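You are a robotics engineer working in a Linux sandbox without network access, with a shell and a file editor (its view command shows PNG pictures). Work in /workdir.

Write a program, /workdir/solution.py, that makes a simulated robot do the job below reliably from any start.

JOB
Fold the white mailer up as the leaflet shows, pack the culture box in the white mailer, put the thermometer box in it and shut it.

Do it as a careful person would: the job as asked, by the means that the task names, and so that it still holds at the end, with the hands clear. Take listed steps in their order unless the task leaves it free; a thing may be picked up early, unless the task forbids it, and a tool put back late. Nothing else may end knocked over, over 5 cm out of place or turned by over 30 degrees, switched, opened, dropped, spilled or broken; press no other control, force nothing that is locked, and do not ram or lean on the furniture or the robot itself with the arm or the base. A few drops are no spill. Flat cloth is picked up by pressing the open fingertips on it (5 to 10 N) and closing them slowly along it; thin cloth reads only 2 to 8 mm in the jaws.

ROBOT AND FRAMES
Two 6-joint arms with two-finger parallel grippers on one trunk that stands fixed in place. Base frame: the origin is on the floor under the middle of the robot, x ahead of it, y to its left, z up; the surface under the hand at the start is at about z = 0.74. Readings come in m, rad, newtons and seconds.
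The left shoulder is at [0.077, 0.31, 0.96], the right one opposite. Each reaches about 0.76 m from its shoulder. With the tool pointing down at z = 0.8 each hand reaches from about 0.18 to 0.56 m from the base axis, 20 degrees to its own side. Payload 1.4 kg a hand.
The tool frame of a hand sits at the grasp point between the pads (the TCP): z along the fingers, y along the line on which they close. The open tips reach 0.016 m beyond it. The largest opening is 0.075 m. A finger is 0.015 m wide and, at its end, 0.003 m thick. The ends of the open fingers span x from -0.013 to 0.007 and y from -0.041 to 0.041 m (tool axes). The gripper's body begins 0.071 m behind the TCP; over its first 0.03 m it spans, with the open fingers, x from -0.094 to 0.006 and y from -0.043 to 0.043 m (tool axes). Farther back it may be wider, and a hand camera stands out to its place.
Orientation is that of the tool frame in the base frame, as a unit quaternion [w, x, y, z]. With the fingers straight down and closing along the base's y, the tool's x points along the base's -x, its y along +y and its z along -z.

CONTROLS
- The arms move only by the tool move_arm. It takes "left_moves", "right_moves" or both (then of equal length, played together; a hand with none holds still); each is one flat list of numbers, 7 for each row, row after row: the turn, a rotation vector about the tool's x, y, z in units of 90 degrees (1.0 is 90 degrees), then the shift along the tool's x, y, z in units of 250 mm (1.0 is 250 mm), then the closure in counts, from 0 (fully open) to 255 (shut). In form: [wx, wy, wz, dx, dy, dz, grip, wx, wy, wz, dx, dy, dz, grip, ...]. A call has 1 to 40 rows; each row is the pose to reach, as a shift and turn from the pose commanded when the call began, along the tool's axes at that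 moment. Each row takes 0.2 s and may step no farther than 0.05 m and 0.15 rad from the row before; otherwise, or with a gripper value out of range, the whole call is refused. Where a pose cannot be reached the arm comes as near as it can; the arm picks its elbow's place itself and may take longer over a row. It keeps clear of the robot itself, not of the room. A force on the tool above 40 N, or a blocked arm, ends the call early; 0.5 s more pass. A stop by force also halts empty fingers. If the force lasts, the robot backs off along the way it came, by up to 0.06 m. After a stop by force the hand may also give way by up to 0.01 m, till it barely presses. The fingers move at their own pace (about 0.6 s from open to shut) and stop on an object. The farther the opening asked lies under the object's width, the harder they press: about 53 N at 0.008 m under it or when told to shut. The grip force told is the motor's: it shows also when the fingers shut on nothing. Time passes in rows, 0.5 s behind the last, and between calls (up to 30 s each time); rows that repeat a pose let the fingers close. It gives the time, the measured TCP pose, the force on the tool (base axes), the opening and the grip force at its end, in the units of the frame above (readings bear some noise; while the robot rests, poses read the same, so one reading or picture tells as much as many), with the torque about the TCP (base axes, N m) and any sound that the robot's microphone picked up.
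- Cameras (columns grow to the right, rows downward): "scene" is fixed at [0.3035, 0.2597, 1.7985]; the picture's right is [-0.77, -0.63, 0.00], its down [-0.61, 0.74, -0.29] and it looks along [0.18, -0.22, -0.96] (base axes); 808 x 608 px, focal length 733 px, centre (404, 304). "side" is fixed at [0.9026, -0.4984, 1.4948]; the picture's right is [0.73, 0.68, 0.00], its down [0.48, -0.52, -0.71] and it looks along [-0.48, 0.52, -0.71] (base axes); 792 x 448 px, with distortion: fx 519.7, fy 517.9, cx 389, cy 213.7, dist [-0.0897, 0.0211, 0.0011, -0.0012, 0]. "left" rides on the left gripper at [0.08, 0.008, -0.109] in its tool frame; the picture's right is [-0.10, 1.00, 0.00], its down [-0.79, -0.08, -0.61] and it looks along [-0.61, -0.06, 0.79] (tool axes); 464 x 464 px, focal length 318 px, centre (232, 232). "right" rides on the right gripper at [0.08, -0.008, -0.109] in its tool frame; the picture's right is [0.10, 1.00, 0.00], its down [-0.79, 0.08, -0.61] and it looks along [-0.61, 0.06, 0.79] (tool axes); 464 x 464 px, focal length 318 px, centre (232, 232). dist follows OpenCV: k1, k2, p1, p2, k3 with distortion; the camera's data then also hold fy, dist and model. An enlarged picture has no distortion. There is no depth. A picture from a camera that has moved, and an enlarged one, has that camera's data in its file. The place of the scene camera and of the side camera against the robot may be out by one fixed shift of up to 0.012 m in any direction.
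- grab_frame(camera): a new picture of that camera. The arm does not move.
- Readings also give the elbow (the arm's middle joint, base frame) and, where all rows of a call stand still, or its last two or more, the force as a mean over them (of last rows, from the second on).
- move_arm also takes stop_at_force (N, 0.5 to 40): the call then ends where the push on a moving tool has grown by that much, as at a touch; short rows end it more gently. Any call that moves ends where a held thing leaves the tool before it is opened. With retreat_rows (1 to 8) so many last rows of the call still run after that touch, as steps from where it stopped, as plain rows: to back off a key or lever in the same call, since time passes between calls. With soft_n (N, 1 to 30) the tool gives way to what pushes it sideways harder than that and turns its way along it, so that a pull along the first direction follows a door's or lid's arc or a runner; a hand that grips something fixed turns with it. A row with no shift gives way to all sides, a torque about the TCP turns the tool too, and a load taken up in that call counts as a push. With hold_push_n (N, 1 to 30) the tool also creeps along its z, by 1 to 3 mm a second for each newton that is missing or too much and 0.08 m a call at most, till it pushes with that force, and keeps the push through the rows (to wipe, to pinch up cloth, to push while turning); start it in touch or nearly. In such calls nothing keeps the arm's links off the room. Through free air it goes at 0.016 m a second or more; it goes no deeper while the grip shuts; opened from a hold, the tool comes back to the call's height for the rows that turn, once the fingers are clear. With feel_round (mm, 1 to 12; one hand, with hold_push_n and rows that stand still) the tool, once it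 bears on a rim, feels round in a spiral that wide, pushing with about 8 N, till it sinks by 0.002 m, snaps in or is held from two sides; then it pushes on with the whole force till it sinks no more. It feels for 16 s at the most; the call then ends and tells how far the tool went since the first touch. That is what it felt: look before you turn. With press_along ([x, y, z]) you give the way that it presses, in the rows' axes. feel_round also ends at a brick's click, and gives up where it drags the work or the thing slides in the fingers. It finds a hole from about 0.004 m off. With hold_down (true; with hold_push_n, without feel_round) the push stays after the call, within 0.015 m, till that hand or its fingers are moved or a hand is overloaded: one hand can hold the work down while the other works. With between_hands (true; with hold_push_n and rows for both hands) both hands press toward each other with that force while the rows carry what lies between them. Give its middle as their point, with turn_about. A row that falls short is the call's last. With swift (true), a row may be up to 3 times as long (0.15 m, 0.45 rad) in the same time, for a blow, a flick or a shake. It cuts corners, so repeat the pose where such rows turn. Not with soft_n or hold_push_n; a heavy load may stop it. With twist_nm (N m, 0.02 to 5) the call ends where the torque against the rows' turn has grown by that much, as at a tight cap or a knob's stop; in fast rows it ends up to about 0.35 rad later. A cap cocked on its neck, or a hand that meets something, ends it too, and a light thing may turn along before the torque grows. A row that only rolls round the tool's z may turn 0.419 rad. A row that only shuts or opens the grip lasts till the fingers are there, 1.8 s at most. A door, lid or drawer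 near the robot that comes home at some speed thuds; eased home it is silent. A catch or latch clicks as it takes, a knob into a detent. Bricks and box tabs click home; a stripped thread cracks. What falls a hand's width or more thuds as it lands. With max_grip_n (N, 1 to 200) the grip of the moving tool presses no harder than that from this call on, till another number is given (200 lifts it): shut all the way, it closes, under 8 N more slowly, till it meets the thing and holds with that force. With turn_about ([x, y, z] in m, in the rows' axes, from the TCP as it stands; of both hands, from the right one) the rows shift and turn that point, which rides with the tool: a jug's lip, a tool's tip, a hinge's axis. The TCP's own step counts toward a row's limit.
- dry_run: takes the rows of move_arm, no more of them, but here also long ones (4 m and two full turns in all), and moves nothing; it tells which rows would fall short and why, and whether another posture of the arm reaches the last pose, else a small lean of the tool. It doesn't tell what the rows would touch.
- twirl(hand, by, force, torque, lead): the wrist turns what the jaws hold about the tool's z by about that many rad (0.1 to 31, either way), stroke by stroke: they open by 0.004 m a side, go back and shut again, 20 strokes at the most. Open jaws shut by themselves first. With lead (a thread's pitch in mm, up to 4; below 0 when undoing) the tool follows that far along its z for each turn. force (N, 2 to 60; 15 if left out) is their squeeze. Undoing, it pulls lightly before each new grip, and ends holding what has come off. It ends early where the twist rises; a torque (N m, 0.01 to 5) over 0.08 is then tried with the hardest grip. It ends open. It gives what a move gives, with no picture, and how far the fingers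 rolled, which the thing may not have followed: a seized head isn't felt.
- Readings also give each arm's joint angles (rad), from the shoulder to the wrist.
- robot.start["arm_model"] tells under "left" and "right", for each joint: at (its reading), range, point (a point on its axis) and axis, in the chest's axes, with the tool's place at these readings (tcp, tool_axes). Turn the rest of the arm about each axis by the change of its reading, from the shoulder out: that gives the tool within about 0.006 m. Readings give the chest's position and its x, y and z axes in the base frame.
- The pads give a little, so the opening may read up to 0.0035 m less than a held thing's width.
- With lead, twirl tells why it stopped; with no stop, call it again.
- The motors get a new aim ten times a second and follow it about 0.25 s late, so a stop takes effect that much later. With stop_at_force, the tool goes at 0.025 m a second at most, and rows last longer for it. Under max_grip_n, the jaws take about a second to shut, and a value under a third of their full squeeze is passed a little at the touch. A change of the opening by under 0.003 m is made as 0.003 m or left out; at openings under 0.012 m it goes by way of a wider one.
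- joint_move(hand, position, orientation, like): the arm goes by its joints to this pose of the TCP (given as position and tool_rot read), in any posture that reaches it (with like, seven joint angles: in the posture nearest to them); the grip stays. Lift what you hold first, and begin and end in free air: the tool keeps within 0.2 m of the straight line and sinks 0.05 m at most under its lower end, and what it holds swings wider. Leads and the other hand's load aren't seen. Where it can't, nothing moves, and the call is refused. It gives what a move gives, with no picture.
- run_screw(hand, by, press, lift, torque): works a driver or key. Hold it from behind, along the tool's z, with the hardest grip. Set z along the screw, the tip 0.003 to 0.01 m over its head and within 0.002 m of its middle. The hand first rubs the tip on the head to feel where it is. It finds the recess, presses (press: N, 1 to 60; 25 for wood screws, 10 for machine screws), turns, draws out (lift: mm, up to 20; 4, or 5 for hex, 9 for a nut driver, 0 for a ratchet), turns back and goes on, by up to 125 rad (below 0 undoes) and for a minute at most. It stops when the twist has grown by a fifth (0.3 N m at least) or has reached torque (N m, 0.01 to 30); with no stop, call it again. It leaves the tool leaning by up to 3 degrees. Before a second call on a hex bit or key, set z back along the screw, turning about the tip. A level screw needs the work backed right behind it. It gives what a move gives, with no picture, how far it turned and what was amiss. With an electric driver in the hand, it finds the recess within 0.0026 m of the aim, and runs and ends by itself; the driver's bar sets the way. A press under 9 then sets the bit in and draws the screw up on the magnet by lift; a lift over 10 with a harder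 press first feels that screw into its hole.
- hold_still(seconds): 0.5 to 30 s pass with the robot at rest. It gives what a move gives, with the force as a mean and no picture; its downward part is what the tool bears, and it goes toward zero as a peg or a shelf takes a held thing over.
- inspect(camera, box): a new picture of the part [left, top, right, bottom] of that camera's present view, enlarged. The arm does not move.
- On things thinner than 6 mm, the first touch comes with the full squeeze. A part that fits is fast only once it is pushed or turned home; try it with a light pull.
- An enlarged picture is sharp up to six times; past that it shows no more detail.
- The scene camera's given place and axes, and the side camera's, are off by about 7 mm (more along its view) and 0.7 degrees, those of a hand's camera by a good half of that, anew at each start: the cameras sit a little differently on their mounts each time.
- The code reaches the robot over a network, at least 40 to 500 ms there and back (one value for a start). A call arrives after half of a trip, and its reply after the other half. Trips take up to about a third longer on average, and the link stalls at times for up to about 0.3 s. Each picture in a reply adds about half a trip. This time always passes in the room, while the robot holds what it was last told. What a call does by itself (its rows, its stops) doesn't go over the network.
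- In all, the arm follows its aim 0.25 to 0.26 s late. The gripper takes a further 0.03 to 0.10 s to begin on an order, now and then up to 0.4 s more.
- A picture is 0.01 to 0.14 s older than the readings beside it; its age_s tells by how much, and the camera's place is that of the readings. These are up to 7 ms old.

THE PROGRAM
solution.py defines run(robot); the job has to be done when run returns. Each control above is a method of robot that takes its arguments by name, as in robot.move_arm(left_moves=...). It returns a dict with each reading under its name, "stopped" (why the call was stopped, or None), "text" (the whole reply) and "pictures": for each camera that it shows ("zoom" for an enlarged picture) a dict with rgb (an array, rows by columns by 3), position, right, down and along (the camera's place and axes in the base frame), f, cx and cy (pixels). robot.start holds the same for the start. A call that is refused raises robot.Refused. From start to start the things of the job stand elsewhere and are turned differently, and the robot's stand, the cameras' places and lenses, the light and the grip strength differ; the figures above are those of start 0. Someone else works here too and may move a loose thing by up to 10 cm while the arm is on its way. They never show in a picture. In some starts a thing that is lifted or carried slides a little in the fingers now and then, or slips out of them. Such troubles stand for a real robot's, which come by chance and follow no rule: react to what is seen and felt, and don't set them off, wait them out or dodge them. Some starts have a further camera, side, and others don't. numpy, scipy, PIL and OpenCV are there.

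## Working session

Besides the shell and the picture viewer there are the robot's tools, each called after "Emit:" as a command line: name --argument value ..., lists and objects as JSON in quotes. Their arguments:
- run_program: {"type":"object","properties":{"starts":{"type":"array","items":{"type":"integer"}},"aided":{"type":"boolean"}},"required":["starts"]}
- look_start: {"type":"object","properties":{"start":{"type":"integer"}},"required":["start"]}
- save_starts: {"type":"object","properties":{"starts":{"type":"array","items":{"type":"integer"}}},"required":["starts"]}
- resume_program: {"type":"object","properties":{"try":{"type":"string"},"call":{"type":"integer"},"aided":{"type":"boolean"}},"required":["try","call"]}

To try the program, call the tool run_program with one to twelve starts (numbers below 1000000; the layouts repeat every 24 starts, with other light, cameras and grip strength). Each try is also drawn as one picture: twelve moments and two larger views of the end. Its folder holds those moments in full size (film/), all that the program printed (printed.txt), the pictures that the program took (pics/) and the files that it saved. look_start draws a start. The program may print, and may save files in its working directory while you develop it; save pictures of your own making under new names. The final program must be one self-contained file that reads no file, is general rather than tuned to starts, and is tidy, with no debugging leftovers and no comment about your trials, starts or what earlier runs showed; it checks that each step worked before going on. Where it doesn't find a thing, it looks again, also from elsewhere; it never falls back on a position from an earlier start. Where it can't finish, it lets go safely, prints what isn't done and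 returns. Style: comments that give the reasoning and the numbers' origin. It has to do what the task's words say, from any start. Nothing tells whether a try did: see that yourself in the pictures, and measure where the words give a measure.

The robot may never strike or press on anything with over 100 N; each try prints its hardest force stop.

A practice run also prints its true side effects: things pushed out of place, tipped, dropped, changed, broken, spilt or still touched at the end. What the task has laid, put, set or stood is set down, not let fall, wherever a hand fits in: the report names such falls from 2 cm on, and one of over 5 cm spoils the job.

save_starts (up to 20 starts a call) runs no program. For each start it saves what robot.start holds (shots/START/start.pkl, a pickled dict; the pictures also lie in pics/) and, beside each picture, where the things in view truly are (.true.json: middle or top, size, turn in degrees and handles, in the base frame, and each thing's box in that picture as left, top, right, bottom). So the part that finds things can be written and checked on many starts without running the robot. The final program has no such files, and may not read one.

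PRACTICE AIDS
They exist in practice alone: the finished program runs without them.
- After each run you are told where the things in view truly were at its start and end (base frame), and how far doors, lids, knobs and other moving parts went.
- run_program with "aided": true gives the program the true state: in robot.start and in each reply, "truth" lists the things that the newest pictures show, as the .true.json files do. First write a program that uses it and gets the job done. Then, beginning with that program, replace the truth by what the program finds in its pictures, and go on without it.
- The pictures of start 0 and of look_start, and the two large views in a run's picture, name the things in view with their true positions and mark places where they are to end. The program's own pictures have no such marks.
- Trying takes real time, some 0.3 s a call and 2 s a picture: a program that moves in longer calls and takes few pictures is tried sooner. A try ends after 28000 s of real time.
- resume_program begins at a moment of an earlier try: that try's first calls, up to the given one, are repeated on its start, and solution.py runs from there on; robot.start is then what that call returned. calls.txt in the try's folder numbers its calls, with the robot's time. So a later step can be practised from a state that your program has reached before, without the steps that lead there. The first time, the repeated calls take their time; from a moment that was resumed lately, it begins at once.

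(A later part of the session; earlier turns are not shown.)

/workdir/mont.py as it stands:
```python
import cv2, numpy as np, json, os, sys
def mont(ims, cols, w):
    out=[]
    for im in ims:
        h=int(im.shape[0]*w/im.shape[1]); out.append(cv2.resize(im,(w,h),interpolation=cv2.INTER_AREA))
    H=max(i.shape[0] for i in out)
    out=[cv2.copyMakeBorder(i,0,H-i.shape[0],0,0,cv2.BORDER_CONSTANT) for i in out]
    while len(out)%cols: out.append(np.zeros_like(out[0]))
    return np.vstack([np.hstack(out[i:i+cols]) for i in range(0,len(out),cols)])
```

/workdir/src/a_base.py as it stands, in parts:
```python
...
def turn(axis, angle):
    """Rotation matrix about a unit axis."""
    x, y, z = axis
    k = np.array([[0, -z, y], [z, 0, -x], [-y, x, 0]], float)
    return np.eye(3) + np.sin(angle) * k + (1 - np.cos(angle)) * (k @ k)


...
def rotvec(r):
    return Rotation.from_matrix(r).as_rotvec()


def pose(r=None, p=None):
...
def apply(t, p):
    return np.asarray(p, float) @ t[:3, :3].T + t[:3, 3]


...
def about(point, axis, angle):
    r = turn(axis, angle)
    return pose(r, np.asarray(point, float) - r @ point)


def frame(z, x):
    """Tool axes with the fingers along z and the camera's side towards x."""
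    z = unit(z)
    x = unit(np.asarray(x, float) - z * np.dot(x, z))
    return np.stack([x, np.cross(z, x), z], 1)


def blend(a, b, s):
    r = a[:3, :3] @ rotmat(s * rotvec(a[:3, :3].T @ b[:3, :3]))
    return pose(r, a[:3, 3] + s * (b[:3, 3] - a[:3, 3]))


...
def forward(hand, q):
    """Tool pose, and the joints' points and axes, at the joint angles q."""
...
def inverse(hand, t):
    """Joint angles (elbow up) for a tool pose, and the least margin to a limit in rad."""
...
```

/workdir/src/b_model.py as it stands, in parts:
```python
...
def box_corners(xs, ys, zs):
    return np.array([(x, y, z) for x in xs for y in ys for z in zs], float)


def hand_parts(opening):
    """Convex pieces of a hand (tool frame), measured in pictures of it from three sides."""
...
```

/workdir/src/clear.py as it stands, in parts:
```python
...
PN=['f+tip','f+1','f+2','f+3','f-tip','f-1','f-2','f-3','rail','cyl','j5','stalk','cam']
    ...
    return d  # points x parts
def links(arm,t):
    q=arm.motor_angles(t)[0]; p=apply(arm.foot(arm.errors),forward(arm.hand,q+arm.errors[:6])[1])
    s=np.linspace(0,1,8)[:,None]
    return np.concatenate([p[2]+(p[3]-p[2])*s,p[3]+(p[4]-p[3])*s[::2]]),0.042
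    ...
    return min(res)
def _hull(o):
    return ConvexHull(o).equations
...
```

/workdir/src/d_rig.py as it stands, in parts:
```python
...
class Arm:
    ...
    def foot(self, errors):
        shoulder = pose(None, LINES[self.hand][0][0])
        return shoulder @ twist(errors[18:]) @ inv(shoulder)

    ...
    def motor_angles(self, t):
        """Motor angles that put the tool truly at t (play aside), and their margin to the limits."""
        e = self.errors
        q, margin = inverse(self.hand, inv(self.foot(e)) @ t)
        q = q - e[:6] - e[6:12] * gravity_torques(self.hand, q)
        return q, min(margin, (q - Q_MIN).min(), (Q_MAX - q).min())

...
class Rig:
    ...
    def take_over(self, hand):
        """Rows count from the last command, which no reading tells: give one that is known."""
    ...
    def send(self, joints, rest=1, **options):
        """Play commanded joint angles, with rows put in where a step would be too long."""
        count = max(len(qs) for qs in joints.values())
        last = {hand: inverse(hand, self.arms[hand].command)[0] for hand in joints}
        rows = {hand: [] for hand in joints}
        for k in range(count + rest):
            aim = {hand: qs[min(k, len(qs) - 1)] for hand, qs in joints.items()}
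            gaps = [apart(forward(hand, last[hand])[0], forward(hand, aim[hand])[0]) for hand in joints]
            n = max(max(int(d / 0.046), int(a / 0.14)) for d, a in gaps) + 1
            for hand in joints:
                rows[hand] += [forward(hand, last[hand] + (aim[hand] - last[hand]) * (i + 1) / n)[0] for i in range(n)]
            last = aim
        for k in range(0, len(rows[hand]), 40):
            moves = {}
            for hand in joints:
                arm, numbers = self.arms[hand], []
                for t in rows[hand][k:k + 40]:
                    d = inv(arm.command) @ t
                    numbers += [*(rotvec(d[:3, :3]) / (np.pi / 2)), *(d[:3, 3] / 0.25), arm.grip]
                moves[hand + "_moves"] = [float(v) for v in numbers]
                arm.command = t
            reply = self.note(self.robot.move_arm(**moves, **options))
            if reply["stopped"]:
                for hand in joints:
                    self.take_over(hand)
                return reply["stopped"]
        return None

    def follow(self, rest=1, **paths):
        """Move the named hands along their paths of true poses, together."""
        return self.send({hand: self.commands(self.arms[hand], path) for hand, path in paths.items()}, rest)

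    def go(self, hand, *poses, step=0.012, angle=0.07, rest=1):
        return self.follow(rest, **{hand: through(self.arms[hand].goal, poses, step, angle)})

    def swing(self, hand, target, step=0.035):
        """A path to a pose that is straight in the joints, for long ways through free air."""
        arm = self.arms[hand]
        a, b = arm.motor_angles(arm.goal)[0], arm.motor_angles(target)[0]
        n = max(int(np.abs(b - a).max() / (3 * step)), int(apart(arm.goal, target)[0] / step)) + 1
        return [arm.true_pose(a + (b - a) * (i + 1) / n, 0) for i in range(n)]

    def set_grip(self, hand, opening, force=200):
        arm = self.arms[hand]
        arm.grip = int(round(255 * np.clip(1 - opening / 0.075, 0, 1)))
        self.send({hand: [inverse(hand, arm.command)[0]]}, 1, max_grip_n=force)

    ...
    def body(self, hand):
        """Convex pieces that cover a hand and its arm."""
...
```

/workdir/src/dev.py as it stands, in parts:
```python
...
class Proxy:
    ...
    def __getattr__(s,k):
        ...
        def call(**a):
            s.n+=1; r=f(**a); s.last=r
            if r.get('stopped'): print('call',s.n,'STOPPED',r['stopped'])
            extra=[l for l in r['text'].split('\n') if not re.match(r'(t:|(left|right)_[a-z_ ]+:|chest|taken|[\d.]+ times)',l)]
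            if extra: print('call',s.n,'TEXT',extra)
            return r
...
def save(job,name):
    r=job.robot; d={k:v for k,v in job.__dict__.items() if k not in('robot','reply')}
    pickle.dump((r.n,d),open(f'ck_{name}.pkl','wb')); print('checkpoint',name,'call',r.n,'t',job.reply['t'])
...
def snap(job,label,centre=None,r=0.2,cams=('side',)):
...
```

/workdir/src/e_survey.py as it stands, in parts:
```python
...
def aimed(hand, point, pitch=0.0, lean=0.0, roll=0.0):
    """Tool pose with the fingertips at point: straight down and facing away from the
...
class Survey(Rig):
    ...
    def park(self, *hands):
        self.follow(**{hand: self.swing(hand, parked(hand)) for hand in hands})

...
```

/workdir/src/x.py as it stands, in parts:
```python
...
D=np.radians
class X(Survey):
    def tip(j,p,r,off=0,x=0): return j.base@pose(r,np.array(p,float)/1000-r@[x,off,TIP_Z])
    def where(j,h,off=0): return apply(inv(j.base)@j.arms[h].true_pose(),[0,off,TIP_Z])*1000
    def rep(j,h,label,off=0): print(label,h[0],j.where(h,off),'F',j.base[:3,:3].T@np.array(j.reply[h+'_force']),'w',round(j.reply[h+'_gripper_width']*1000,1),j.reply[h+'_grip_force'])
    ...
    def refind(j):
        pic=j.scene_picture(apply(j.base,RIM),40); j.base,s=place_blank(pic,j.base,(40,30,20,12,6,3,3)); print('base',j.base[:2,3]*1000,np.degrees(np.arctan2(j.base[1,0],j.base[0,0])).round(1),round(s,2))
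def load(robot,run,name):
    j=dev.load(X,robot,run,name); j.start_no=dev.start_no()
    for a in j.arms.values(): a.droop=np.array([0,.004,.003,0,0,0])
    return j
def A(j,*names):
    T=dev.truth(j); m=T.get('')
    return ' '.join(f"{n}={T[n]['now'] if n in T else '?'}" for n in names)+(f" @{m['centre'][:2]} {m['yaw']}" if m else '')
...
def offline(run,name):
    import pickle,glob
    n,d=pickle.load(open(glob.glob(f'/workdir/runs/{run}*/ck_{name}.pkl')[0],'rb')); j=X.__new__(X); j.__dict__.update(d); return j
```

Emit:
resume_program --try "runs/009_start12" --call 45

```text
start 12: the program ran to its end; ended at 115 s after 11 calls; force stops 0; side effects: kit box is still touched; picture: runs/016_start12/film.png
truly, at the start (base frame, m): white mailer middle [0.395, 0.006, 0.741], turned -90.0 degrees; culture box middle [0.415, 0.313, 0.749], turned 2.0 degrees; white mailer inside top [0.399, 0.006, 0.743], turned -90.0 degrees; thermometer box middle [0.505, -0.293, 0.749], turned -89.0 degrees; white mailer right front ear middle [0.304, -0.122, 0.741], turned to -0.0 degrees (shut 90.0, open 0.0); white mailer left inner wall middle [0.395, 0.21, 0.741], turned to 0.0 degrees (shut 90.0, open 0.0); white mailer left wall top middle [0.395, 0.175, 0.741], turned to 0.0 degrees (shut 90.0, open 0.0); white mailer left outer wall middle [0.395, 0.141, 0.741], turned to 0.0 degrees (shut 90.0, open 0.0); white mailer right outer wall middle [0.396, -0.129, 0.741], turned to 0.0 degrees (shut 90.0, open 0.0); white mailer left front ear middle [0.303, 0.133, 0.741], turned to -0.0 degrees (shut 90.0, open 0.0); white mailer right wall top middle [0.396, -0.164, 0.741], turned to 0.0 degrees (shut 90.0, open 0.0); white mailer front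 wall middle [0.303, 0.005, 0.741], turned to 0.0 degrees (shut 90.0, open 0.0); white mailer right inner wall middle [0.396, -0.199, 0.741], turned to 0.0 degrees (shut 90.0, open 0.0); white mailer left back ear middle [0.487, 0.133, 0.741], turned to 0.0 degrees (shut 90.0, open 0.0); white mailer right back ear middle [0.487, -0.121, 0.741], turned to 0.0 degrees (shut 90.0, open 0.0); white mailer back wall middle [0.488, 0.006, 0.741], turned to -0.0 degrees (shut 90.0, open 0.0)
truly, at the end (base frame, m): white mailer middle [0.395, 0.006, 0.741], turned -90.0 degrees; culture box middle [0.415, 0.313, 0.749], turned 2.0 degrees; white mailer inside top [0.399, 0.006, 0.743], turned -90.0 degrees; thermometer box middle [0.505, -0.293, 0.749], turned -89.0 degrees; white mailer back wall middle [0.488, 0.006, 0.741], turned to 0.0 degrees (shut 90.0, open 0.0); white mailer front wall middle [0.303, 0.005, 0.742], turned to -0.0 degrees (shut 90.0, open 0.0); white mailer right front ear middle [0.304, -0.122, 0.742], turned to -0.0 degrees (shut 90.0, open 0.0); white mailer right back ear middle [0.487, -0.122, 0.741], turned to 0.0 degrees (shut 90.0, open 0.0); white mailer right outer wall middle [0.396, -0.129, 0.741], turned to 0.0 degrees (shut 90.0, open 0.0); white mailer left back ear middle [0.487, 0.133, 0.741], turned to 0.0 degrees (shut 90.0, open 0.0); white mailer lid middle [0.58, 0.006, 0.741], turned to -0.0 degrees (shut 90.0, open 0.0); white mailer left outer wall middle [0.395, 0.141, 0.741], turned to 0.0 degrees (shut 90.0, open 0.0); white mailer right wall top middle [0.396, -0.164, 0.742], turned to -0.0 degrees (shut 90.0, open 0.0); white mailer left wall top middle [0.395, 0.175, 0.742], turned to -0.0 degrees (shut 90.0, open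 0.0); white mailer right lid wing middle [0.581, -0.109, 0.741], turned to 0.0 degrees (shut 90.0, open 0.0); white mailer left front ear middle [0.303, 0.133, 0.742], turned to -0.0 degrees (shut 90.0, open 0.0)
truly, parts that move: white mailer right front ear turns from 90 (shut) to 0 (open) degrees: -0 at the start, -0 to -0 on the way, -0 at the end; white mailer left inner wall turns from 90 (shut) to 0 (open) degrees: 0 at the start, 0 to 0 on the way, 0 at the end; white mailer left wall top turns from 90 (shut) to 0 (open) degrees: 0 at the start, 0 to 0 on the way, -0 at the end; white mailer left outer wall turns from 90 (shut) to 0 (open) degrees: 0 at the start, 0 to 0 on the way, 0 at the end; white mailer right outer wall turns from 90 (shut) to 0 (open) degrees: 0 at the start, 0 to 0 on the way, 0 at the end; white mailer left front ear turns from 90 (shut) to 0 (open) degrees: -0 at the start, -0 to -0 on the way, -0 at the end; white mailer right wall top turns from 90 (shut) to 0 (open) degrees: 0 at the start, 0 to 0 on the way, -0 at the end; white mailer front wall turns from 90 (shut) to 0 (open) degrees: 0 at the start, 0 to 0 on the way, -0 at the end
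None, 'right hand would fall short': 'row 1 (row 1: the arm would meet the other arm; short by 0.015 m and 0.035 rad; no clear posture reaches the last pose from here; it does with the tool turned by [0.0, -0.262, -0.035] rad about the base axes)', 'pictures': {}}
call 52 TEXT ['right hand out of reach, approached as far as the arm can: row 1 (row 1: the arm would meet the other arm; short by 0.01 m and 0.0 rad)', "right joints allow a turn about the tool's z of: [0.0, -1.396]"]
8 [40, -117, 25] r [  37.6 -136.2   50.7] F [ 2.2 -1.8  0.4] w 74.9 0.1
call 53 TEXT ['right hand would fall short: row 1 (row 1: the arm would meet the other arm; short by 0.019 m and 0.122 rad; no clear posture reaches the last pose from here; it does with the tool turned by [0.0, -0.262, -0.035] rad about the base axes)']
{'stopped': None, 'right hand would fall short': 'row 1 (row 1: the arm would meet the other arm; short by 0.019 m and 0.122 rad; no clear posture reaches the last pose from here; it does with the tool turned by [0.0, -0.262, -0.035] rad about the base axes)', 'pictures': {}}
!! hands -7 ('rail', 'f-2') call 54
call 54 TEXT ['right hand out of reach, approached as far as the arm can: row 1 (row 1: the arm would meet the other arm; short by 0.01 m and 0.07 rad)', "right joints allow a turn about the tool's z of: [0.0, -1.396]"]
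0 [40, -100, 25] r [  37.6 -136.2   50.7] F [ 1.7 -1.6  0.8] w 74.9 0.0
call 55 TEXT ['every row is in reach']
{'stopped': None, 'every row is in reach': '', 'pictures': {}}
!! hands 6 ('rail', 'f-2') call 56
call 56 TEXT ["right joints allow a turn about the tool's z of: [0.873, 0.0]"]
20 [40, -137, 25] r [  28.2 -163.4   47.5] F [-1.3  1.7 -0.4] w 74.9 0.1
t: 114.8
left_position: [0.435, -0.0041, 0.7613]
left_tool_rot: [0.149, 0.675, 0.708, -0.141]
left_force: [-3.6, 4.3, 17.6]
left_moment: [0.1, 0.16, -0.01]
left_gripper_width: 0.0
left_grip_force: 39.8
left_joint angles: [0.639, 0.892, 0.0, 1.431, 0.546, 1.257, -0.84]
left_elbow: [0.241, 0.1649, 1.126]
right_position: [0.2614, -0.0336, 0.8197]
right_tool_rot: [-0.256, 0.681, -0.671, 0.142]
right_force: [1.7, 1.3, -0.4]
right_moment: [0.06, 0.16, -0.01]
right_gripper_width: 0.0749
right_grip_force: 0.1
right_joint angles: [1.203, 0.304, 0.0, 2.3, 0.148, 2.032, -0.476]
right_elbow: [0.0959, -0.2079, 1.2118]
right joints allow a turn about the tool's z of: [0.873, 0.0]
chest position: [-0.0003, 0.0001, 0.9599]
chest axes: [[1.0, 0.0, 0.0003], [0.0, 1.0, -0.0001], [-0.0003, 0.0001, 1.0]]
```

```bash
cd /workdir && cat > solution.py <<'EOF'
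import sys; sys.path.insert(0,'/workdir/src')
from x import *
import pickle,re
def run(robot):
    j=load(robot,'009','survey'); rng=np.random.default_rng(0); out=[]
    def rows(h,ts):
        v=[]
        for t in ts:
            d=inv(j.arms[h].command)@t; v+=[*(rotvec(d[:3,:3])/(np.pi/2)),*(d[:3,3]/.25),255]
        return [float(x) for x in v]
    while len(out)<330:
        a,b=HANDS if rng.random()<.5 else HANDS[::-1]
        p=np.array([rng.uniform(.28,.48),rng.uniform(-.1,.1),rng.uniform(.8,.9)])
        ta=aimed(a,p,rng.uniform(-10,60),rng.uniform(-40,40),rng.uniform(-110,110))
        tb=aimed(b,p+rng.normal(0,1,3)*[.07,.03,.04],rng.uniform(-10,60),rng.uniform(-40,40),rng.uniform(-110,110))
        tb0=tb.copy(); tb0[1,3]+=SIDE[b]*0.22
        if min(inverse(a,ta)[1],inverse(b,tb)[1],inverse(b,tb0)[1],inverse(b,blend(tb,tb0,.5))[1])<.12: continue
        def js(h,t): 
            q0,q1=inverse(h,j.arms[h].command)[0],inverse(h,t)[0]; return [forward(h,q0+(q1-q0)*s)[0] for s in (.25,.5,.75,1)]
        r=robot.dry_run(**{a+'_moves':rows(a,js(a,ta)+[ta]*22),b+'_moves':rows(b,js(b,tb0)+[blend(tb0,tb,(i+1)/22) for i in range(22)])})
        out.append((a,ta,b,tb0,tb,r['text']))
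    pickle.dump(out,open('dry.pkl','wb'))
    for o in out[:6]: print(o[-1][:260])
EOF
```

```text
(no output)
```

Emit:
resume_program --try "runs/009_start12" --call 45

```text
start 12: the program ran to its end; ended at 137 s after 330 calls; force stops 0; side effects: none; picture: runs/017_start12/film.png
truly, at the start (base frame, m): white mailer middle [0.395, 0.006, 0.741], turned -90.0 degrees; culture box middle [0.415, 0.313, 0.749], turned 2.0 degrees; white mailer inside top [0.399, 0.006, 0.743], turned -90.0 degrees; thermometer box middle [0.505, -0.293, 0.749], turned -89.0 degrees; white mailer right front ear middle [0.304, -0.122, 0.741], turned to -0.0 degrees (shut 90.0, open 0.0); white mailer left inner wall middle [0.395, 0.21, 0.741], turned to 0.0 degrees (shut 90.0, open 0.0); white mailer left wall top middle [0.395, 0.175, 0.741], turned to 0.0 degrees (shut 90.0, open 0.0); white mailer left outer wall middle [0.395, 0.141, 0.741], turned to 0.0 degrees (shut 90.0, open 0.0); white mailer right outer wall middle [0.396, -0.129, 0.741], turned to 0.0 degrees (shut 90.0, open 0.0); white mailer left front ear middle [0.303, 0.133, 0.741], turned to -0.0 degrees (shut 90.0, open 0.0); white mailer right wall top middle [0.396, -0.164, 0.741], turned to 0.0 degrees (shut 90.0, open 0.0); white mailer front wall middle [0.303, 0.005, 0.741], turned to 0.0 degrees (shut 90.0, open 0.0); white mailer right inner wall middle [0.396, -0.199, 0.741], turned to 0.0 degrees (shut 90.0, open 0.0); white mailer left back ear middle [0.487, 0.133, 0.741], turned to 0.0 degrees (shut 90.0, open 0.0); white mailer right back ear middle [0.487, -0.121, 0.741], turned to 0.0 degrees (shut 90.0, open 0.0); white mailer back wall middle [0.488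, 0.006, 0.741], turned to -0.0 degrees (shut 90.0, open 0.0)
truly, at the end (base frame, m): white mailer middle [0.395, 0.006, 0.741], turned -90.0 degrees; culture box middle [0.415, 0.313, 0.749], turned 2.0 degrees; white mailer inside top [0.399, 0.006, 0.743], turned -90.0 degrees; thermometer box middle [0.505, -0.293, 0.749], turned -89.0 degrees
truly, parts that move: white mailer right front ear turns from 90 (shut) to 0 (open) degrees: -0 at the start, -0 to -0 on the way, -0 at the end; white mailer left inner wall turns from 90 (shut) to 0 (open) degrees: 0 at the start, 0 to 0 on the way, 0 at the end; white mailer left wall top turns from 90 (shut) to 0 (open) degrees: 0 at the start, 0 to 0 on the way, 0 at the end; white mailer left outer wall turns from 90 (shut) to 0 (open) degrees: 0 at the start, 0 to 0 on the way, 0 at the end; white mailer right outer wall turns from 90 (shut) to 0 (open) degrees: 0 at the start, 0 to 0 on the way, 0 at the end; white mailer left front ear turns from 90 (shut) to 0 (open) degrees: -0 at the start, -0 to -0 on the way, -0 at the end; white mailer right wall top turns from 90 (shut) to 0 (open) degrees: 0 at the start, 0 to 0 on the way, 0 at the end; white mailer front wall turns from 90 (shut) to 0 (open) degrees: 0 at the start, 0 to 0 on the way, 0 at the end
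right hand would fall short: row 4, 5, 6, 7, 8, 9, 10, 11, 12, 13, 14, 15, 16, 17, 18, 19, 20, 21, 22, 23, 24, 25, 26 (row 4: the arm would meet the robot's body; short by 0.006 m and 0.017 rad; no clear posture reaches the last pose from here; it does with th
right hand would fall short: row 20, 21, 22, 23, 24, 25, 26 (row 20: the arm would meet the other arm; short by 0.009 m and 0.0 rad; another posture of the arm reaches the last pose)
right hand would fall short: row 4, 5, 6, 7, 8, 9, 10, 11, 12, 13, 14, 15, 16, 17, 18, 19, 20, 21, 22, 23, 24, 25, 26 (row 4: joint 4 at its end (1 is at the shoulder); short by 0.142 m and 3.421 rad; another posture of the arm reaches the last pose)
right hand would fall short: row 15, 16, 17, 18, 19, 20, 21, 22, 23, 24, 25, 26 (row 15: the arm would meet the other arm; short by 0.013 m and 0.0 rad; another posture of the arm reaches the last pose)
left hand would fall short: row 4, 5 (row 4: the arm would meet the other arm; short by 0.031 m and 0.209 rad; another posture of the arm reaches the last pose)
right hand would fall short: row 4 (row 4: the arm would meet the other arm; short by 0.011 m and 0
left hand would fall short: row 9, 10, 11, 12, 13, 14, 15, 16, 17, 18, 19, 20, 21, 22, 23, 24, 25, 26 (row 9: the arm would meet the other arm; short by 0.005 m and 0.0 rad; another posture of the arm reaches the last pose)
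```

```bash
cd /workdir && python - <<'EOF'
import cv2,glob
from mont import mont
a=cv2.imread('start0/pics/000_side.png')[0:230,20:400]
ims=[a]
for n in (3,7,12,15,20):
    f=f'shots/{n}/pics/000_side.png'
    im=cv2.imread(f)
    if im is not None: ims.append(im)
ims.append(cv2.imread(sorted(glob.glob('runs/015_start12/film/*'))[3]))
cv2.imwrite('v/a.png',mont([cv2.resize(i,None,fx=2,fy=2) for i in ims[:1]+ims[-3:]],2,800))
EOF
```

```text
(no output)
```

View /workdir/v/a.png

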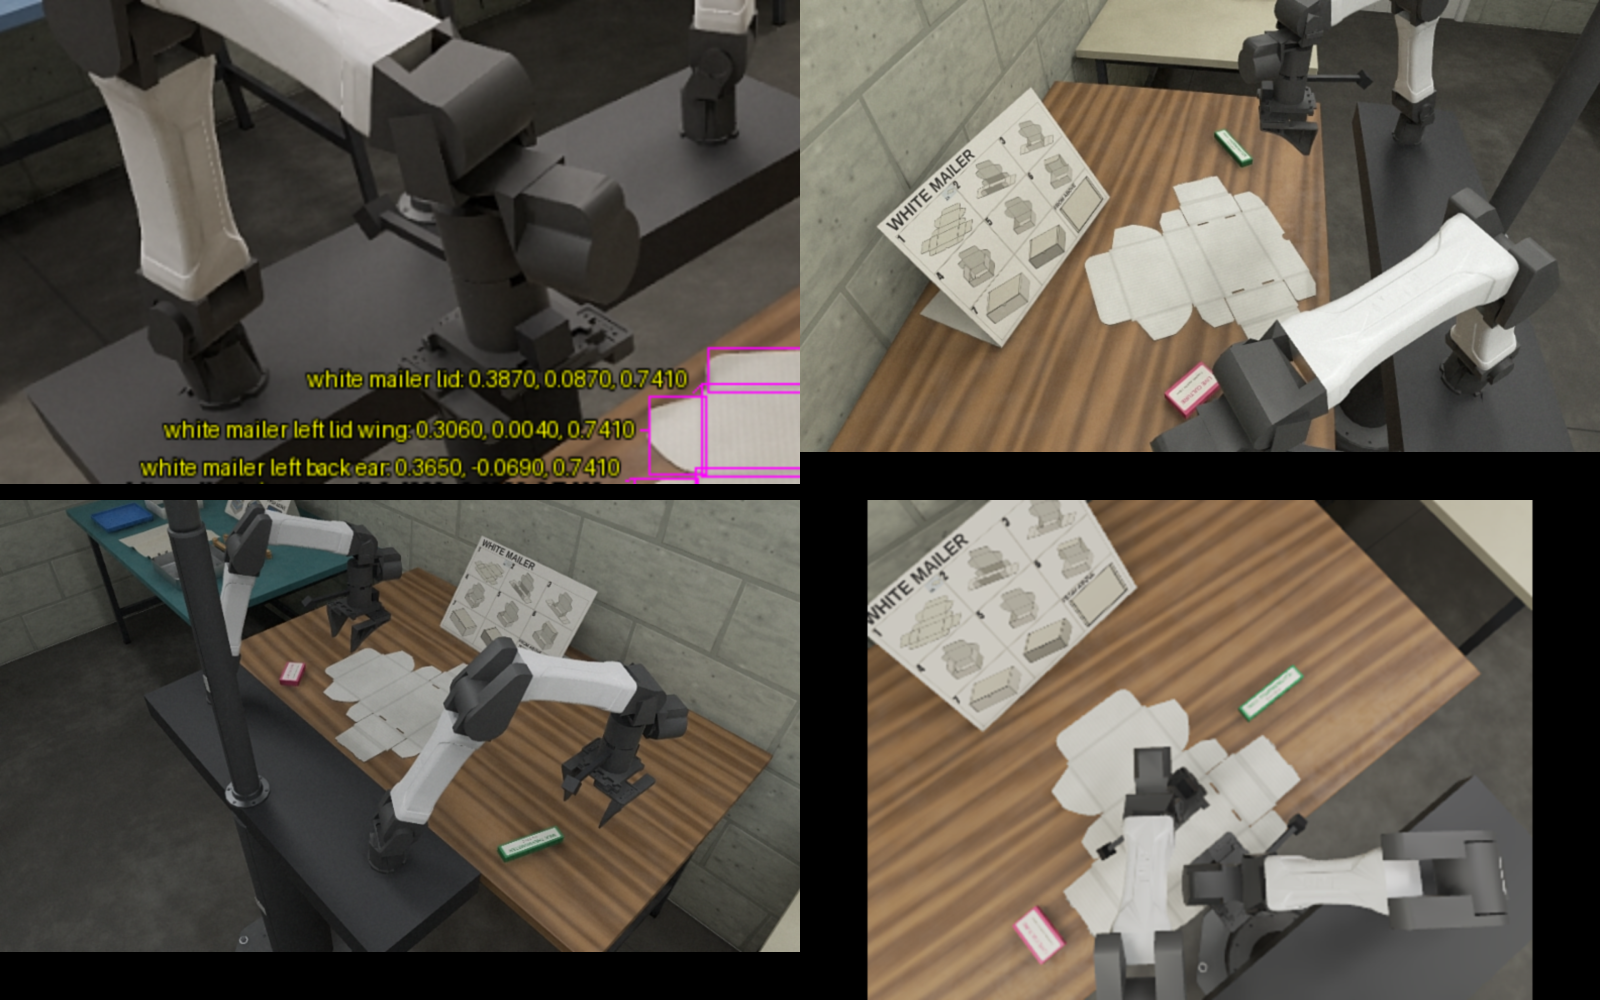

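```bash
cd /workdir && cat > /tmp/t.py <<'EOF'
import sys; sys.path.insert(0,'/workdir/src')
from x import *
import pickle,re,collections
data=pickle.load(open('runs/017_start12/dry.pkl','rb'))
B=[];free=[];body=[];cnt=collections.Counter()
for a,ta,b,tb0,tb,txt in data:
    m=re.findall(r'(\w+) hand would fall short: row ([\d, ]+) \(row (\d+): ([^;]*); short by ([\d.]+) m and ([\d.]+)',txt)
    if not m: free.append((a,ta,b,tb)); continue
    if len(m)==1 and m[0][0]==b and int(m[0][2])>5 and 'other arm' in m[0][3]:
        k=int(m[0][2])-4; s=k/22-float(m[0][4])/.22; B.append((a,ta,b,blend(tb0,tb,s+.01)))
    for x in m:
        cnt[x[3]]+=1
        if 'body' in x[3] and x[2]=='4': body.append((x[0],ta if x[0]==a else tb0,x[4]))
print(len(B),len(free),cnt)
def frames(h,t):
    q=inverse(h,t)[0]; points,axes=LINES[h]; T=np.eye(4); out=[]
    for i in range(6): T=T@about(points[i],axes[i],q[i]-Q_REF[i]); out.append(T@pose(None,[0,.3*SIDE[h],0]))
    return out
BOX={'fore':(2,(.10,.325),(-.036,.036),(1.254,1.314)),'j4':(3,(.295,.36),(-.036,.036),(1.25,1.314)),'j5':(3,(.35,.41),(-.033,.033),(1.178,1.25)),'grip':(4,(.297,.353),(-.028,.028),(1.13,1.24))}
def pieces(h,t):
    F=frames(h,t); d={n:apply(F[v[0]],box_corners(*v[1:])) for n,v in BOX.items()}
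    hp=hand_parts(0); d['rail']=apply(t,hp[8]); d['fing']=apply(t,np.concatenate(hp[:8])); d['stalk']=apply(t,hp[11]); d['cam']=apply(t,hp[12]); return d
from scipy.optimize import nnls
def dist(P,Q):
    M=(P[:,None]-Q[None]).reshape(-1,3); A=np.vstack([M.T,np.full(len(M),10.)]); w,_=nnls(A,[0,0,0,10.]); return np.linalg.norm(M.T@w)
res=collections.defaultdict(list)
for lab,S in(('B',B),('free',free)):
  res=collections.defaultdict(list)
  for a,ta,b,tb in S:
    pa,pb=pieces(a,ta),pieces(b,tb); ds=sorted((dist(p,q),tuple(sorted((n,m)))) for n,p in pa.items() for m,q in pb.items())
    if lab=='B':
        res[ds[0][1]].append(round(ds[0][0]*1000))
    else:
        for d,k in ds:
            if d<.03: res[k].append(round(d*1000))
  print(lab)
  for k,v in sorted(res.items()): print(' ',k,sorted(v)[:22])
for h,t,s in body[:30]:
    P=pieces(h,t); print(s,[(n,p[p[:,0].argmin()].round(3).tolist()) for n,p in P.items() if p[:,0].min()<.19 and p[:,2].min()<.97])
EOF
python /tmp/t.py
```

```text
142 101 Counter({'the arm would meet the other arm': 149, 'joint 6 at its end (1 is at the shoulder)': 61, "the arm would meet the robot's body": 17, 'joint 4 at its end (1 is at the shoulder)': 7, 'joint 4, 6 at its end (1 is at the shoulder)': 2})
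B
  ('cam', 'fing') [0]
  ('cam', 'grip') [0, 0, 0]
  ('cam', 'j5') [0, 0, 0, 0]
  ('cam', 'rail') [0, 0]
  ('fing', 'fing') [0, 0, 0, 0, 0, 0, 0, 0, 0, 0]
  ('fing', 'grip') [0, 0, 0, 0, 0, 0]
  ('fing', 'j5') [0, 0, 0, 0, 0, 0, 0, 0]
  ('fing', 'rail') [0, 0, 0, 0, 0, 0, 0, 0, 0, 0, 0, 0, 0, 0, 0, 0, 0, 0, 0, 0, 0]
  ('fing', 'stalk') [0, 0, 0]
  ('fore', 'j5') [0]
  ('grip', 'grip') [0]
  ('grip', 'j5') [0, 0, 0, 0, 1]
  ('grip', 'rail') [0, 0, 0, 0, 0, 0, 0, 0, 0, 2, 6]
  ('grip', 'stalk') [0, 0]
  ('j4', 'j5') [0, 9]
  ('j5', 'j5') [0, 0, 0, 0, 0, 0, 0, 0, 0, 0, 0, 0, 0, 0, 0, 0, 0, 0, 0, 0, 0, 0]
  ('j5', 'rail') [0, 0, 0, 0, 0, 0, 0, 0, 0, 0, 0, 0, 0, 0, 0, 0, 2, 5]
  ('j5', 'stalk') [0, 0, 0, 0]
  ('rail', 'rail') [0, 0, 0, 0, 0, 0, 0, 0, 0, 0, 0, 6, 6, 9, 12]
  ('rail', 'stalk') [0, 0, 0]
free
  ('cam', 'cam') [0, 0, 4, 5, 8, 24, 25, 25, 26, 30]
  ('cam', 'fing') [0, 0, 0, 0, 0, 1, 3, 4, 4, 7, 9, 11, 13, 17, 22, 22, 23, 23, 24, 28, 29, 29]
  ('cam', 'grip') [0, 0, 0, 0, 0, 0, 0, 0, 0, 0, 9, 11, 12, 15, 21, 26, 28]
  ('cam', 'j5') [0, 0, 0, 2, 10, 13, 22, 24, 26, 28]
  ('cam', 'rail') [0, 0, 0, 0, 0, 0, 0, 0, 0, 0, 0, 0, 1, 1, 4, 5, 7, 11, 13, 16, 17, 17]
  ('cam', 'stalk') [0, 0, 4, 6, 7, 8, 11, 12, 13, 13, 15, 18, 21, 24, 24, 24, 25, 28]
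  ('fing', 'fing') [0, 0, 0, 0, 0, 0, 0, 0, 0, 0, 0, 0, 0, 0, 0, 0, 0, 0, 0, 0, 0, 0]
  ('fing', 'fore') [22]
  ('fing', 'grip') [0, 0, 0, 0, 0, 0, 0, 0, 0, 0, 3, 3, 4, 7, 8, 9, 9, 11, 11, 12, 13, 14]
  ('fing', 'j4') [14, 28]
  ('fing', 'j5') [0, 3, 11, 15, 19, 19, 22, 23, 23, 24, 25]
  ('fing', 'rail') [0, 0, 0, 0, 0, 0, 0, 0, 0, 0, 0, 0, 0, 0, 0, 0, 0, 0, 0, 0, 0, 0]
  ('fing', 'stalk') [0, 0, 0, 0, 0, 0, 0, 2, 6, 10, 11, 13, 17, 17, 19, 19, 19, 22, 22, 25, 28]
  ('fore', 'j5') [4, 8, 16, 21, 24, 27]
  ('fore', 'rail') [18]
  ('grip', 'grip') [7, 14, 17, 18, 18, 24, 25]
  ('grip', 'j5') [0, 1, 2, 12, 13, 22, 23, 30]
  ('grip', 'rail') [0, 0, 0, 0, 0, 0, 0, 0, 0, 0, 0, 0, 0, 0, 0, 0, 1, 1, 4, 5, 5, 6]
  ('grip', 'stalk') [0, 0, 0, 0, 0, 3, 4, 7, 10, 15, 17, 23, 25, 25, 29]
  ('j4', 'j5') [0, 4, 9, 9, 13, 15, 22, 28]
  ('j4', 'rail') [8, 22, 24, 25, 28, 28]
  ('j5', 'j5') [0, 6, 6, 9, 13, 16, 19, 19, 20, 28]
  ('j5', 'rail') [0, 0, 0, 0, 0, 0, 2, 7, 8, 9, 10, 12, 16, 18, 19, 19, 19, 21, 22, 24, 25, 28]
  ('j5', 'stalk') [2, 3, 8, 12, 13, 24]
  ('rail', 'rail') [0, 0, 0, 0, 0, 0, 0, 0, 0, 0, 0, 0, 0, 0, 0, 0, 0, 0, 0, 0, 0, 0]
  ('rail', 'stalk') [0, 0, 0, 0, 0, 0, 0, 0, 0, 0, 0, 2, 5, 9, 10, 12, 15, 18, 19, 19, 22, 23]
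  ('stalk', 'stalk') [0, 0, 15, 21, 27, 28, 29]
0.006 [('j4', [0.133, -0.129, 1.009]), ('j5', [0.181, -0.063, 0.989]), ('grip', [0.163, -0.076, 0.927]), ('stalk', [0.17, -0.098, 0.819]), ('cam', [0.143, -0.106, 0.804])]
0.025 [('rail', [0.127, -0.207, 0.98]), ('fing', [0.154, -0.221, 0.964])]
0.022 [('j5', [0.012, -0.061, 1.017]), ('grip', [0.008, -0.125, 0.998]), ('rail', [0.043, -0.199, 0.909]), ('fing', [0.064, -0.178, 0.893])]
0.038 [('j4', [0.127, -0.183, 1.016]), ('j5', [0.171, -0.143, 0.956]), ('grip', [0.13, -0.174, 0.92]), ('rail', [0.152, -0.198, 0.819]), ('fing', [0.171, -0.225, 0.814]), ('stalk', [0.089, -0.249, 0.847]), ('cam', [0.057, -0.253, 0.846])]
0.033 [('j5', [0.182, 0.056, 1.021]), ('grip', [0.166, 0.073, 0.969]), ('stalk', [0.154, 0.064, 0.86]), ('cam', [0.125, 0.067, 0.848])]
0.058 [('grip', [0.172, -0.255, 1.078]), ('rail', [0.166, -0.213, 0.981]), ('fing', [0.182, -0.228, 0.955]), ('stalk', [0.107, -0.276, 0.978]), ('cam', [0.076, -0.281, 0.981])]
0.008 [('grip', [0.182, 0.431, 1.015]), ('stalk', [0.133, 0.34, 0.96]), ('cam', [0.102, 0.336, 0.961])]
0.026 [('j4', [0.172, 0.143, 1.009]), ('stalk', [0.165, 0.175, 0.825]), ('cam', [0.135, 0.184, 0.821])]
0.061 [('grip', [0.159, -0.298, 1.067]), ('rail', [0.18, -0.236, 0.984]), ('stalk', [0.124, -0.291, 0.949]), ('cam', [0.093, -0.293, 0.942])]
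0.042 [('grip', [0.105, -0.387, 1.062]), ('rail', [0.121, -0.399, 0.955]), ('fing', [0.131, -0.369, 0.941]), ('stalk', [0.045, -0.362, 0.974]), ('cam', [0.014, -0.369, 0.975])]
0.051 [('j4', [0.126, 0.182, 1.002]), ('j5', [0.182, 0.129, 0.968]), ('grip', [0.152, 0.149, 0.917]), ('stalk', [0.144, 0.237, 0.835]), ('cam', [0.116, 0.249, 0.829])]
0.003 [('grip', [0.047, -0.187, 1.022]), ('rail', [0.076, -0.116, 0.941]), ('fing', [0.101, -0.13, 0.923]), ('stalk', [0.023, -0.178, 0.915]), ('cam', [-0.007, -0.183, 0.906])]
0.038 [('rail', [0.168, -0.343, 0.894]), ('fing', [0.135, -0.281, 0.825]), ('stalk', [0.132, -0.312, 0.972]), ('cam', [0.102, -0.316, 0.976])]
0.074 [('grip', [0.126, 0.377, 1.043]), ('rail', [0.135, 0.339, 0.943]), ('fing', [0.158, 0.316, 0.935]), ('stalk', [0.088, 0.275, 0.977]), ('cam', [0.058, 0.265, 0.98])]
0.077 [('j5', [0.144, 0.007, 1.007]), ('grip', [0.124, 0.034, 0.951]), ('rail', [0.181, 0.046, 0.863]), ('stalk', [0.123, -0.015, 0.847]), ('cam', [0.095, -0.019, 0.833])]
```

```bash
cd /workdir && python - <<'EOF'
s=open('src/clear.py').read()
a=s.index('def links(arm,t):'); b=s.index('def _hull(o):')
s=s[:a]+'''from scipy.optimize import nnls
LB={'fore':(2,(.10,.325),(-.04,.04),(1.25,1.318)),'j4':(3,(.29,.365),(-.04,.04),(1.245,1.318)),'j5':(3,(.35,.413),(-.035,.035),(1.175,1.252)),'grip':(4,(.295,.355),(-.03,.03),(1.13,1.245))}
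def pieces(arm,t,opening):
    h=arm.hand; q=arm.motor_angles(t)[0]+arm.errors[:6]; points,axes=LINES[h]; T=arm.foot(arm.errors); F=[]
    for i in range(5): T=T@about(points[i],axes[i],q[i]-Q_REF[i]); F.append(T@pose(None,[0,.3*SIDE[h],0]))
    d={n:apply(F[v[0]],box_corners(*v[1:])) for n,v in LB.items()}
    d.update({n:apply(t,p) for n,p in zip(PN,hand_parts(opening*1.044)) if n!='j5'}); return d
def cdist(P,Q):
    M=(P[:,None]-Q[None]).reshape(-1,3); w,_=nnls(np.vstack([M.T,np.full(len(M),10.)]),[0,0,0,10.]); return np.linalg.norm(M.T@w)
def between(pa,pb,cap=0.06):
    na,nb=list(pa),list(pb); A,B=np.array([pa[n] for n in na]),np.array([pb[n] for n in nb])
    ca,cb=A.mean(1),B.mean(1); u=cb[None]-ca[:,None]; u/=np.linalg.norm(u,axis=2,keepdims=True)
    low=np.einsum('jpk,ijk->ijp',B,u).min(2)-np.einsum('ipk,ijk->ijp',A,u).max(2)
    best=(cap,'','')
    for k in np.argsort(low,None):
        i,j=divmod(k,len(nb))
        if low[i,j]-0.008>=best[0] or best[0]<=1e-5: break
        d=cdist(A[i],B[j])-(0.008 if na[i] in LB or nb[j] in LB else 0)
        best=min(best,(d,na[i],nb[j]))
    return best
def hands(a,ta,oa,b,tb,ob): return between(pieces(a,ta,oa),pieces(b,tb,ob))
def trunk(arm,t,opening):
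    """clearance to the shoulder plate (x<0.135, z .82...90) and to the own upper arm"""
    P=pieces(arm,t,opening); P.pop('fore'); h=arm.hand
    q=arm.motor_angles(t)[0]; points,axes=LINES[h]; T=about(points[0],axes[0],q[0])@about(points[1],axes[1],q[1])@pose(None,[0,.3*SIDE[h],0])
    return between(P,{'plate':box_corners((-.2,.135),(-.45,.45),(.81,.905)),'upper':apply(T,box_corners((.045,.115),(-.04,.04),(.92,1.2)))})
'''+s[b:]
open('src/clear.py','w').write(s)
s=open('src/d_rig.py').read()
s=s.replace('''            if reply["stopped"]:
                for hand in joints:
                    self.take_over(hand)
                return reply["stopped"]
''','''            # After a stop or a row that fell short, the command is no longer the one that was sent.
            trouble = reply["stopped"] or next((key for key in reply if "out of reach" in key), None)
            if trouble:
                for hand in joints:
                    self.take_over(hand)
                return trouble
''')
open('src/d_rig.py','w').write(s)
s=open('src/dev.py').read()
s=s.replace("(t:|(left|right)_[a-z_ ]+:|chest","(t:|(left|right) joints allow|(left|right)_[a-z_ ]+:|chest")
open('src/dev.py','w').write(s)
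EOF
cat > /tmp/t.py <<'EOF'
import sys; sys.path.insert(0,'/workdir/src')
from x import *
import time
j=offline('009','survey'); L,R=j.arms['left'],j.arms['right']
def rr(b): return turn(EX,D(b))@frame([-0.15,0,-1],[1,0,0])
off=-0.039*np.sign(rr(0)[1,1])
t0=time.time()
for rl,p in [(frame([0.4,0,-1],[-1,0,0]),[10,45,3]),(frame([0.4,-.3,-1],[-1,0,0]),[10,45,3]),(frame([0.8,0,-1],[-1,0,0]),[10,45,3])]:
  for b in (0,12,35):
    tl=j.tip(p,rl); tr=j.tip([40,-125,20],rr(b),off)
    print(p,b,clear.hands(L,tl,0,R,tr,.075),clear.trunk(R,tr,.075))
print(time.time()-t0)
EOF
python /tmp/t.py
cat > solution.py <<'EOF'
import sys; sys.path.insert(0,'/workdir/src')
from x import *
def run(robot):
    j=load(robot,'014','slid'); W='front wall'
    h='right'; j.arms[h].grip=0
    def rr(phi): return turn(EX,-D(phi))@frame([0,0,-1],[1,0,0])
    s=np.sign(rr(0)[1,1]); x=45
    for press,F in [(-20,12),(-30,25)]:
        off=0.039*s
        j.follow(right=j.swing(h,j.tip([x,-52,60],rr(-3),off)))
        j.go(h,j.tip([x,-52,14],rr(-3),off)); j.go(h,j.tip([x,-52,press],rr(-3),off),step=.004); j.rep(h,'down in',off); j.rep(h,'down out',-off)
        j.set_grip(h,0.055,F); j.rep(h,'pinch',off); j.snap('pinch',['right'])
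        off=s*j.arms[h].opening*0.522; y=j.where(h,off)[1]
        for phi in [0,3,6,10,15,22]:
            j.go(h,j.tip([x,y,press],rr(phi),off),angle=.04); j.rep(h,f'phi {phi} '+j.ang(W),-off)
        j.snap('end',['right'])
        j.set_grip(h,0.075); print(j.ang(W))
        j.go(h,j.tip([x,y,80],rr(10),off)); j.park(h); j.refind()
EOF
```

```text
[10, 45, 3] 0 (np.float64(-0.007999999999999551), 'fore', 'j5') (0.06, '', '')
[10, 45, 3] 12 (np.float64(0.009336786007553926), 'fore', 'j5') (0.06, '', '')
[10, 45, 3] 35 (0.06, '', '') (np.float64(0.019335720164128923), 'grip', 'plate')
[10, 45, 3] 0 (np.float64(0.008334480416556336), 'fore', 'j5') (0.06, '', '')
[10, 45, 3] 12 (np.float64(0.034689354530452715), 'fore', 'j5') (0.06, '', '')
[10, 45, 3] 35 (0.06, '', '') (np.float64(0.019335720164128923), 'grip', 'plate')
[10, 45, 3] 0 (np.float64(0.0028901501067807034), 'cyl', 'j5') (0.06, '', '')
[10, 45, 3] 12 (np.float64(0.03033032512168616), 'j4', 'j5') (0.06, '', '')
[10, 45, 3] 35 (0.06, '', '') (np.float64(0.019335720164128923), 'grip', 'plate')
0.02320408821105957
```

Emit:
resume_program --try "runs/014_start12" --call 57 --aided true

```text
start 12: the program ran to its end; ended at 195 s after 32 calls; force stops 0; side effects: none; picture: runs/018_start12/film.png
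truly, at the start (base frame, m): white mailer middle [0.395, 0.006, 0.741], turned -90.0 degrees; culture box middle [0.415, 0.313, 0.749], turned 2.0 degrees; white mailer inside top [0.399, 0.006, 0.743], turned -90.0 degrees; thermometer box middle [0.505, -0.293, 0.749], turned -89.0 degrees; white mailer right front ear middle [0.304, -0.122, 0.741], turned to -0.0 degrees (shut 90.0, open 0.0); white mailer left inner wall middle [0.395, 0.21, 0.741], turned to 0.0 degrees (shut 90.0, open 0.0); white mailer left wall top middle [0.395, 0.175, 0.741], turned to 0.0 degrees (shut 90.0, open 0.0); white mailer left outer wall middle [0.395, 0.141, 0.741], turned to 0.0 degrees (shut 90.0, open 0.0); white mailer right outer wall middle [0.396, -0.129, 0.741], turned to 0.0 degrees (shut 90.0, open 0.0); white mailer left front ear middle [0.303, 0.133, 0.741], turned to -0.0 degrees (shut 90.0, open 0.0); white mailer right wall top middle [0.396, -0.164, 0.741], turned to 0.0 degrees (shut 90.0, open 0.0); white mailer front wall middle [0.303, 0.005, 0.741], turned to 0.0 degrees (shut 90.0, open 0.0); white mailer right inner wall middle [0.396, -0.199, 0.741], turned to 0.0 degrees (shut 90.0, open 0.0); white mailer left back ear middle [0.487, 0.133, 0.741], turned to 0.0 degrees (shut 90.0, open 0.0); white mailer right back ear middle [0.487, -0.121, 0.741], turned to 0.0 degrees (shut 90.0, open 0.0); white mailer back wall middle [0.488, 0.006, 0.741], turned to -0.0 degrees (shut 90.0, open 0.0)
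truly, at the end (base frame, m): white mailer middle [0.417, 0.003, 0.742], turned -90.0 degrees; culture box middle [0.415, 0.313, 0.749], turned 2.0 degrees; white mailer inside top [0.421, 0.003, 0.743], turned -90.0 degrees; thermometer box middle [0.505, -0.293, 0.749], turned -89.0 degrees
truly, parts that move: white mailer right front ear turns from 90 (shut) to 0 (open) degrees: -0 at the start, -0 to -0 on the way, 0 at the end; white mailer left inner wall turns from 90 (shut) to 0 (open) degrees: 0 at the start, 0 to 0 on the way, -0 at the end; white mailer left wall top turns from 90 (shut) to 0 (open) degrees: 0 at the start, 0 to 0 on the way, -0 at the end; white mailer left outer wall turns from 90 (shut) to 0 (open) degrees: 0 at the start, 0 to 0 on the way, 0 at the end; white mailer right outer wall turns from 90 (shut) to 0 (open) degrees: 0 at the start, 0 to 0.2 on the way, 0.2 at the end; white mailer left front ear turns from 90 (shut) to 0 (open) degrees: -0 at the start, -0 to -0 on the way, 0 at the end; white mailer right wall top turns from 90 (shut) to 0 (open) degrees: 0 at the start, 0 to 0 on the way, -0 at the end; white mailer front wall turns from 90 (shut) to 0 (open) degrees: 0 at the start, 0 to 12 on the way, 0 at the end
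down in r [ 44.7 -52.2   3.9] F [ 0.5  0.3 17.1] w 74.5 0.0
down out r [  44.5 -130.1   -0.6] F [ 0.5  0.3 17.1] w 74.5 0.0
pinch r [ 46.  -56.6   3. ] F [ 2.2 -4.3 17.8] w 58.1 7.8
pinch | ([0.417, 0.003, 0.742], -90.0, 0) 
phi 0 front wall=1.5 @[0.417, 0.003] -90.0 r [  44.4 -126.6    0.9] F [ 0.8 -5.  12.5] w 58.1 7.3
phi 3 front wall=4.5 @[0.417, 0.003] -90.0 r [  44.  -126.5    4.6] F [ 1.1 -4.5 11.1] w 58.1 7.7
phi 6 front wall=7.6 @[0.417, 0.003] -90.0 r [  44.4 -125.7    8. ] F [ 2.3 -3.9 11.3] w 58.1 7.5
phi 10 front wall=11.7 @[0.417, 0.003] -90.0 r [  44.4 -125.2   12.6] F [ 2.1 -5.1  9.7] w 58.1 7.0
phi 15 front wall=0.0 @[0.417, 0.003] -90.0 r [  44.1 -124.1   18. ] F [ 1.2 -3.2 10. ] w 56.6 0.0
phi 22 front wall=0.0 @[0.417, 0.003] -90.0 r [  44.3 -121.9   25.3] F [ 1.5 -2.5  8.9] w 56.6 0.0
end | ([0.417, 0.003, 0.742], -90.0, 0) 
front wall=0.0 @[0.417, 0.003] -90.0
base [419.5   6.9] -89.6 1.0
down in r [ 44.2 -52.7   3.6] F [ 2.6 -0.6 24. ] w 74.5 0.1
down out r [  44.2 -130.6   -0.5] F [ 2.6 -0.6 24. ] w 74.5 0.1
pinch r [ 45.9 -56.4   2.4] F [ 1.2 -3.3 22.2] w 56.2 8.4
pinch | ([0.417, 0.003, 0.742], -90.0, 0) 
phi 0 front wall=1.3 @[0.417, 0.003] -90.0 r [  44.4 -125.5    0.3] F [ 0.9 -6.9 16.7] w 56.2 7.1
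phi 3 front wall=4.7 @[0.417, 0.003] -90.0 r [  43.7 -125.2    4.2] F [ 2.2 -5.6 15.9] w 56.2 7.1
phi 6 front wall=7.6 @[0.417, 0.003] -90.0 r [  43.8 -124.6    7.5] F [ 1.7 -4.6 15.1] w 56.2 7.4
phi 10 front wall=12.0 @[0.417, 0.003] -90.0 r [  43.6 -124.4   11.9] F [ 1.4 -4.  15.3] w 56.2 7.1
phi 15 front wall=0.0 @[0.417, 0.003] -90.0 r [  43.  -122.6   16.9] F [ 1.7 -2.9 13.9] w 54.2 0.0
phi 22 front wall=0.0 @[0.417, 0.003] -90.0 r [  42.9 -120.    23.8] F [ 0.2 -1.9 13.2] w 54.2 0.1
end | ([0.417, 0.003, 0.742], -90.0, 0) 
front wall=0.0 @[0.417, 0.003] -90.0
base [419.    7.2] -89.7 1.0
```

```bash
cd /workdir && cat > solution.py <<'EOF'
import sys; sys.path.insert(0,'/workdir/src')
from x import *
def run(robot):
    j=load(robot,'009','survey')
    rl=frame([0.5,-.35,-1],[-1,0,0])
    def rr(b): return turn(EX,D(b))@frame([-0.15,0,-1],[1,0,0])
    off=-0.039*np.sign(rr(0)[1,1]); h='right'; j.arms[h].grip=0; j.arms['left'].grip=255
    x=60; W='front wall'; b=35
    j.follow(left=j.swing('left',j.tip([-30,20,70],rl)),right=j.swing(h,j.tip([x,-137,60],rr(b),off)))
    j.go('left',j.tip([-30,20,15],rl)); j.go('left',j.tip([-30,20,-30],rl),step=.004); j.rep('left','hold')
    j.snap('ready',['right'])
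    j.go(h,j.tip([x,-137,15],rr(b),off)); j.go(h,j.tip([x,-135,-10],rr(b),off),step=.004); j.go(h,j.tip([x,-120,-10],rr(b),off),step=.004);j.rep(h,'under '+j.ang(W),off)
    for z in (-4,2,8,14):
        j.go(h,j.tip([x,-116,z],rr(b),off),step=.003); j.rep(h,'   up '+j.ang(W),off)
    j.snap('up',['right'])
    def arc(th,r,d=1.5): t=D(th); return [x,-61.5-r*np.cos(t)-d*np.sin(t),1.5+r*np.sin(t)-d*np.cos(t)]
    def P(t): return j.tip(arc(t,50),rr(b if t<60 else max(0,b-(t-60))),off)
    last=15
    for th in [30,45,60,75,90,105]:
        j.go(h,*[P(t) for t in range(last,th+1,15)],step=.005); j.rep(h,f'th={th} '+j.ang(W),off)
        last=max(15,th-45)
        j.go(h,*[P(t) for t in range(th,last-1,-15)],step=.005); j.rep(h,'   off '+j.ang(W),off)
    j.snap('end',['right','side'])
    j.robot.hold_still(seconds=20); print(j.ang(W))
    dev.save(j,'fw')
EOF
```

```text
(no output)
```

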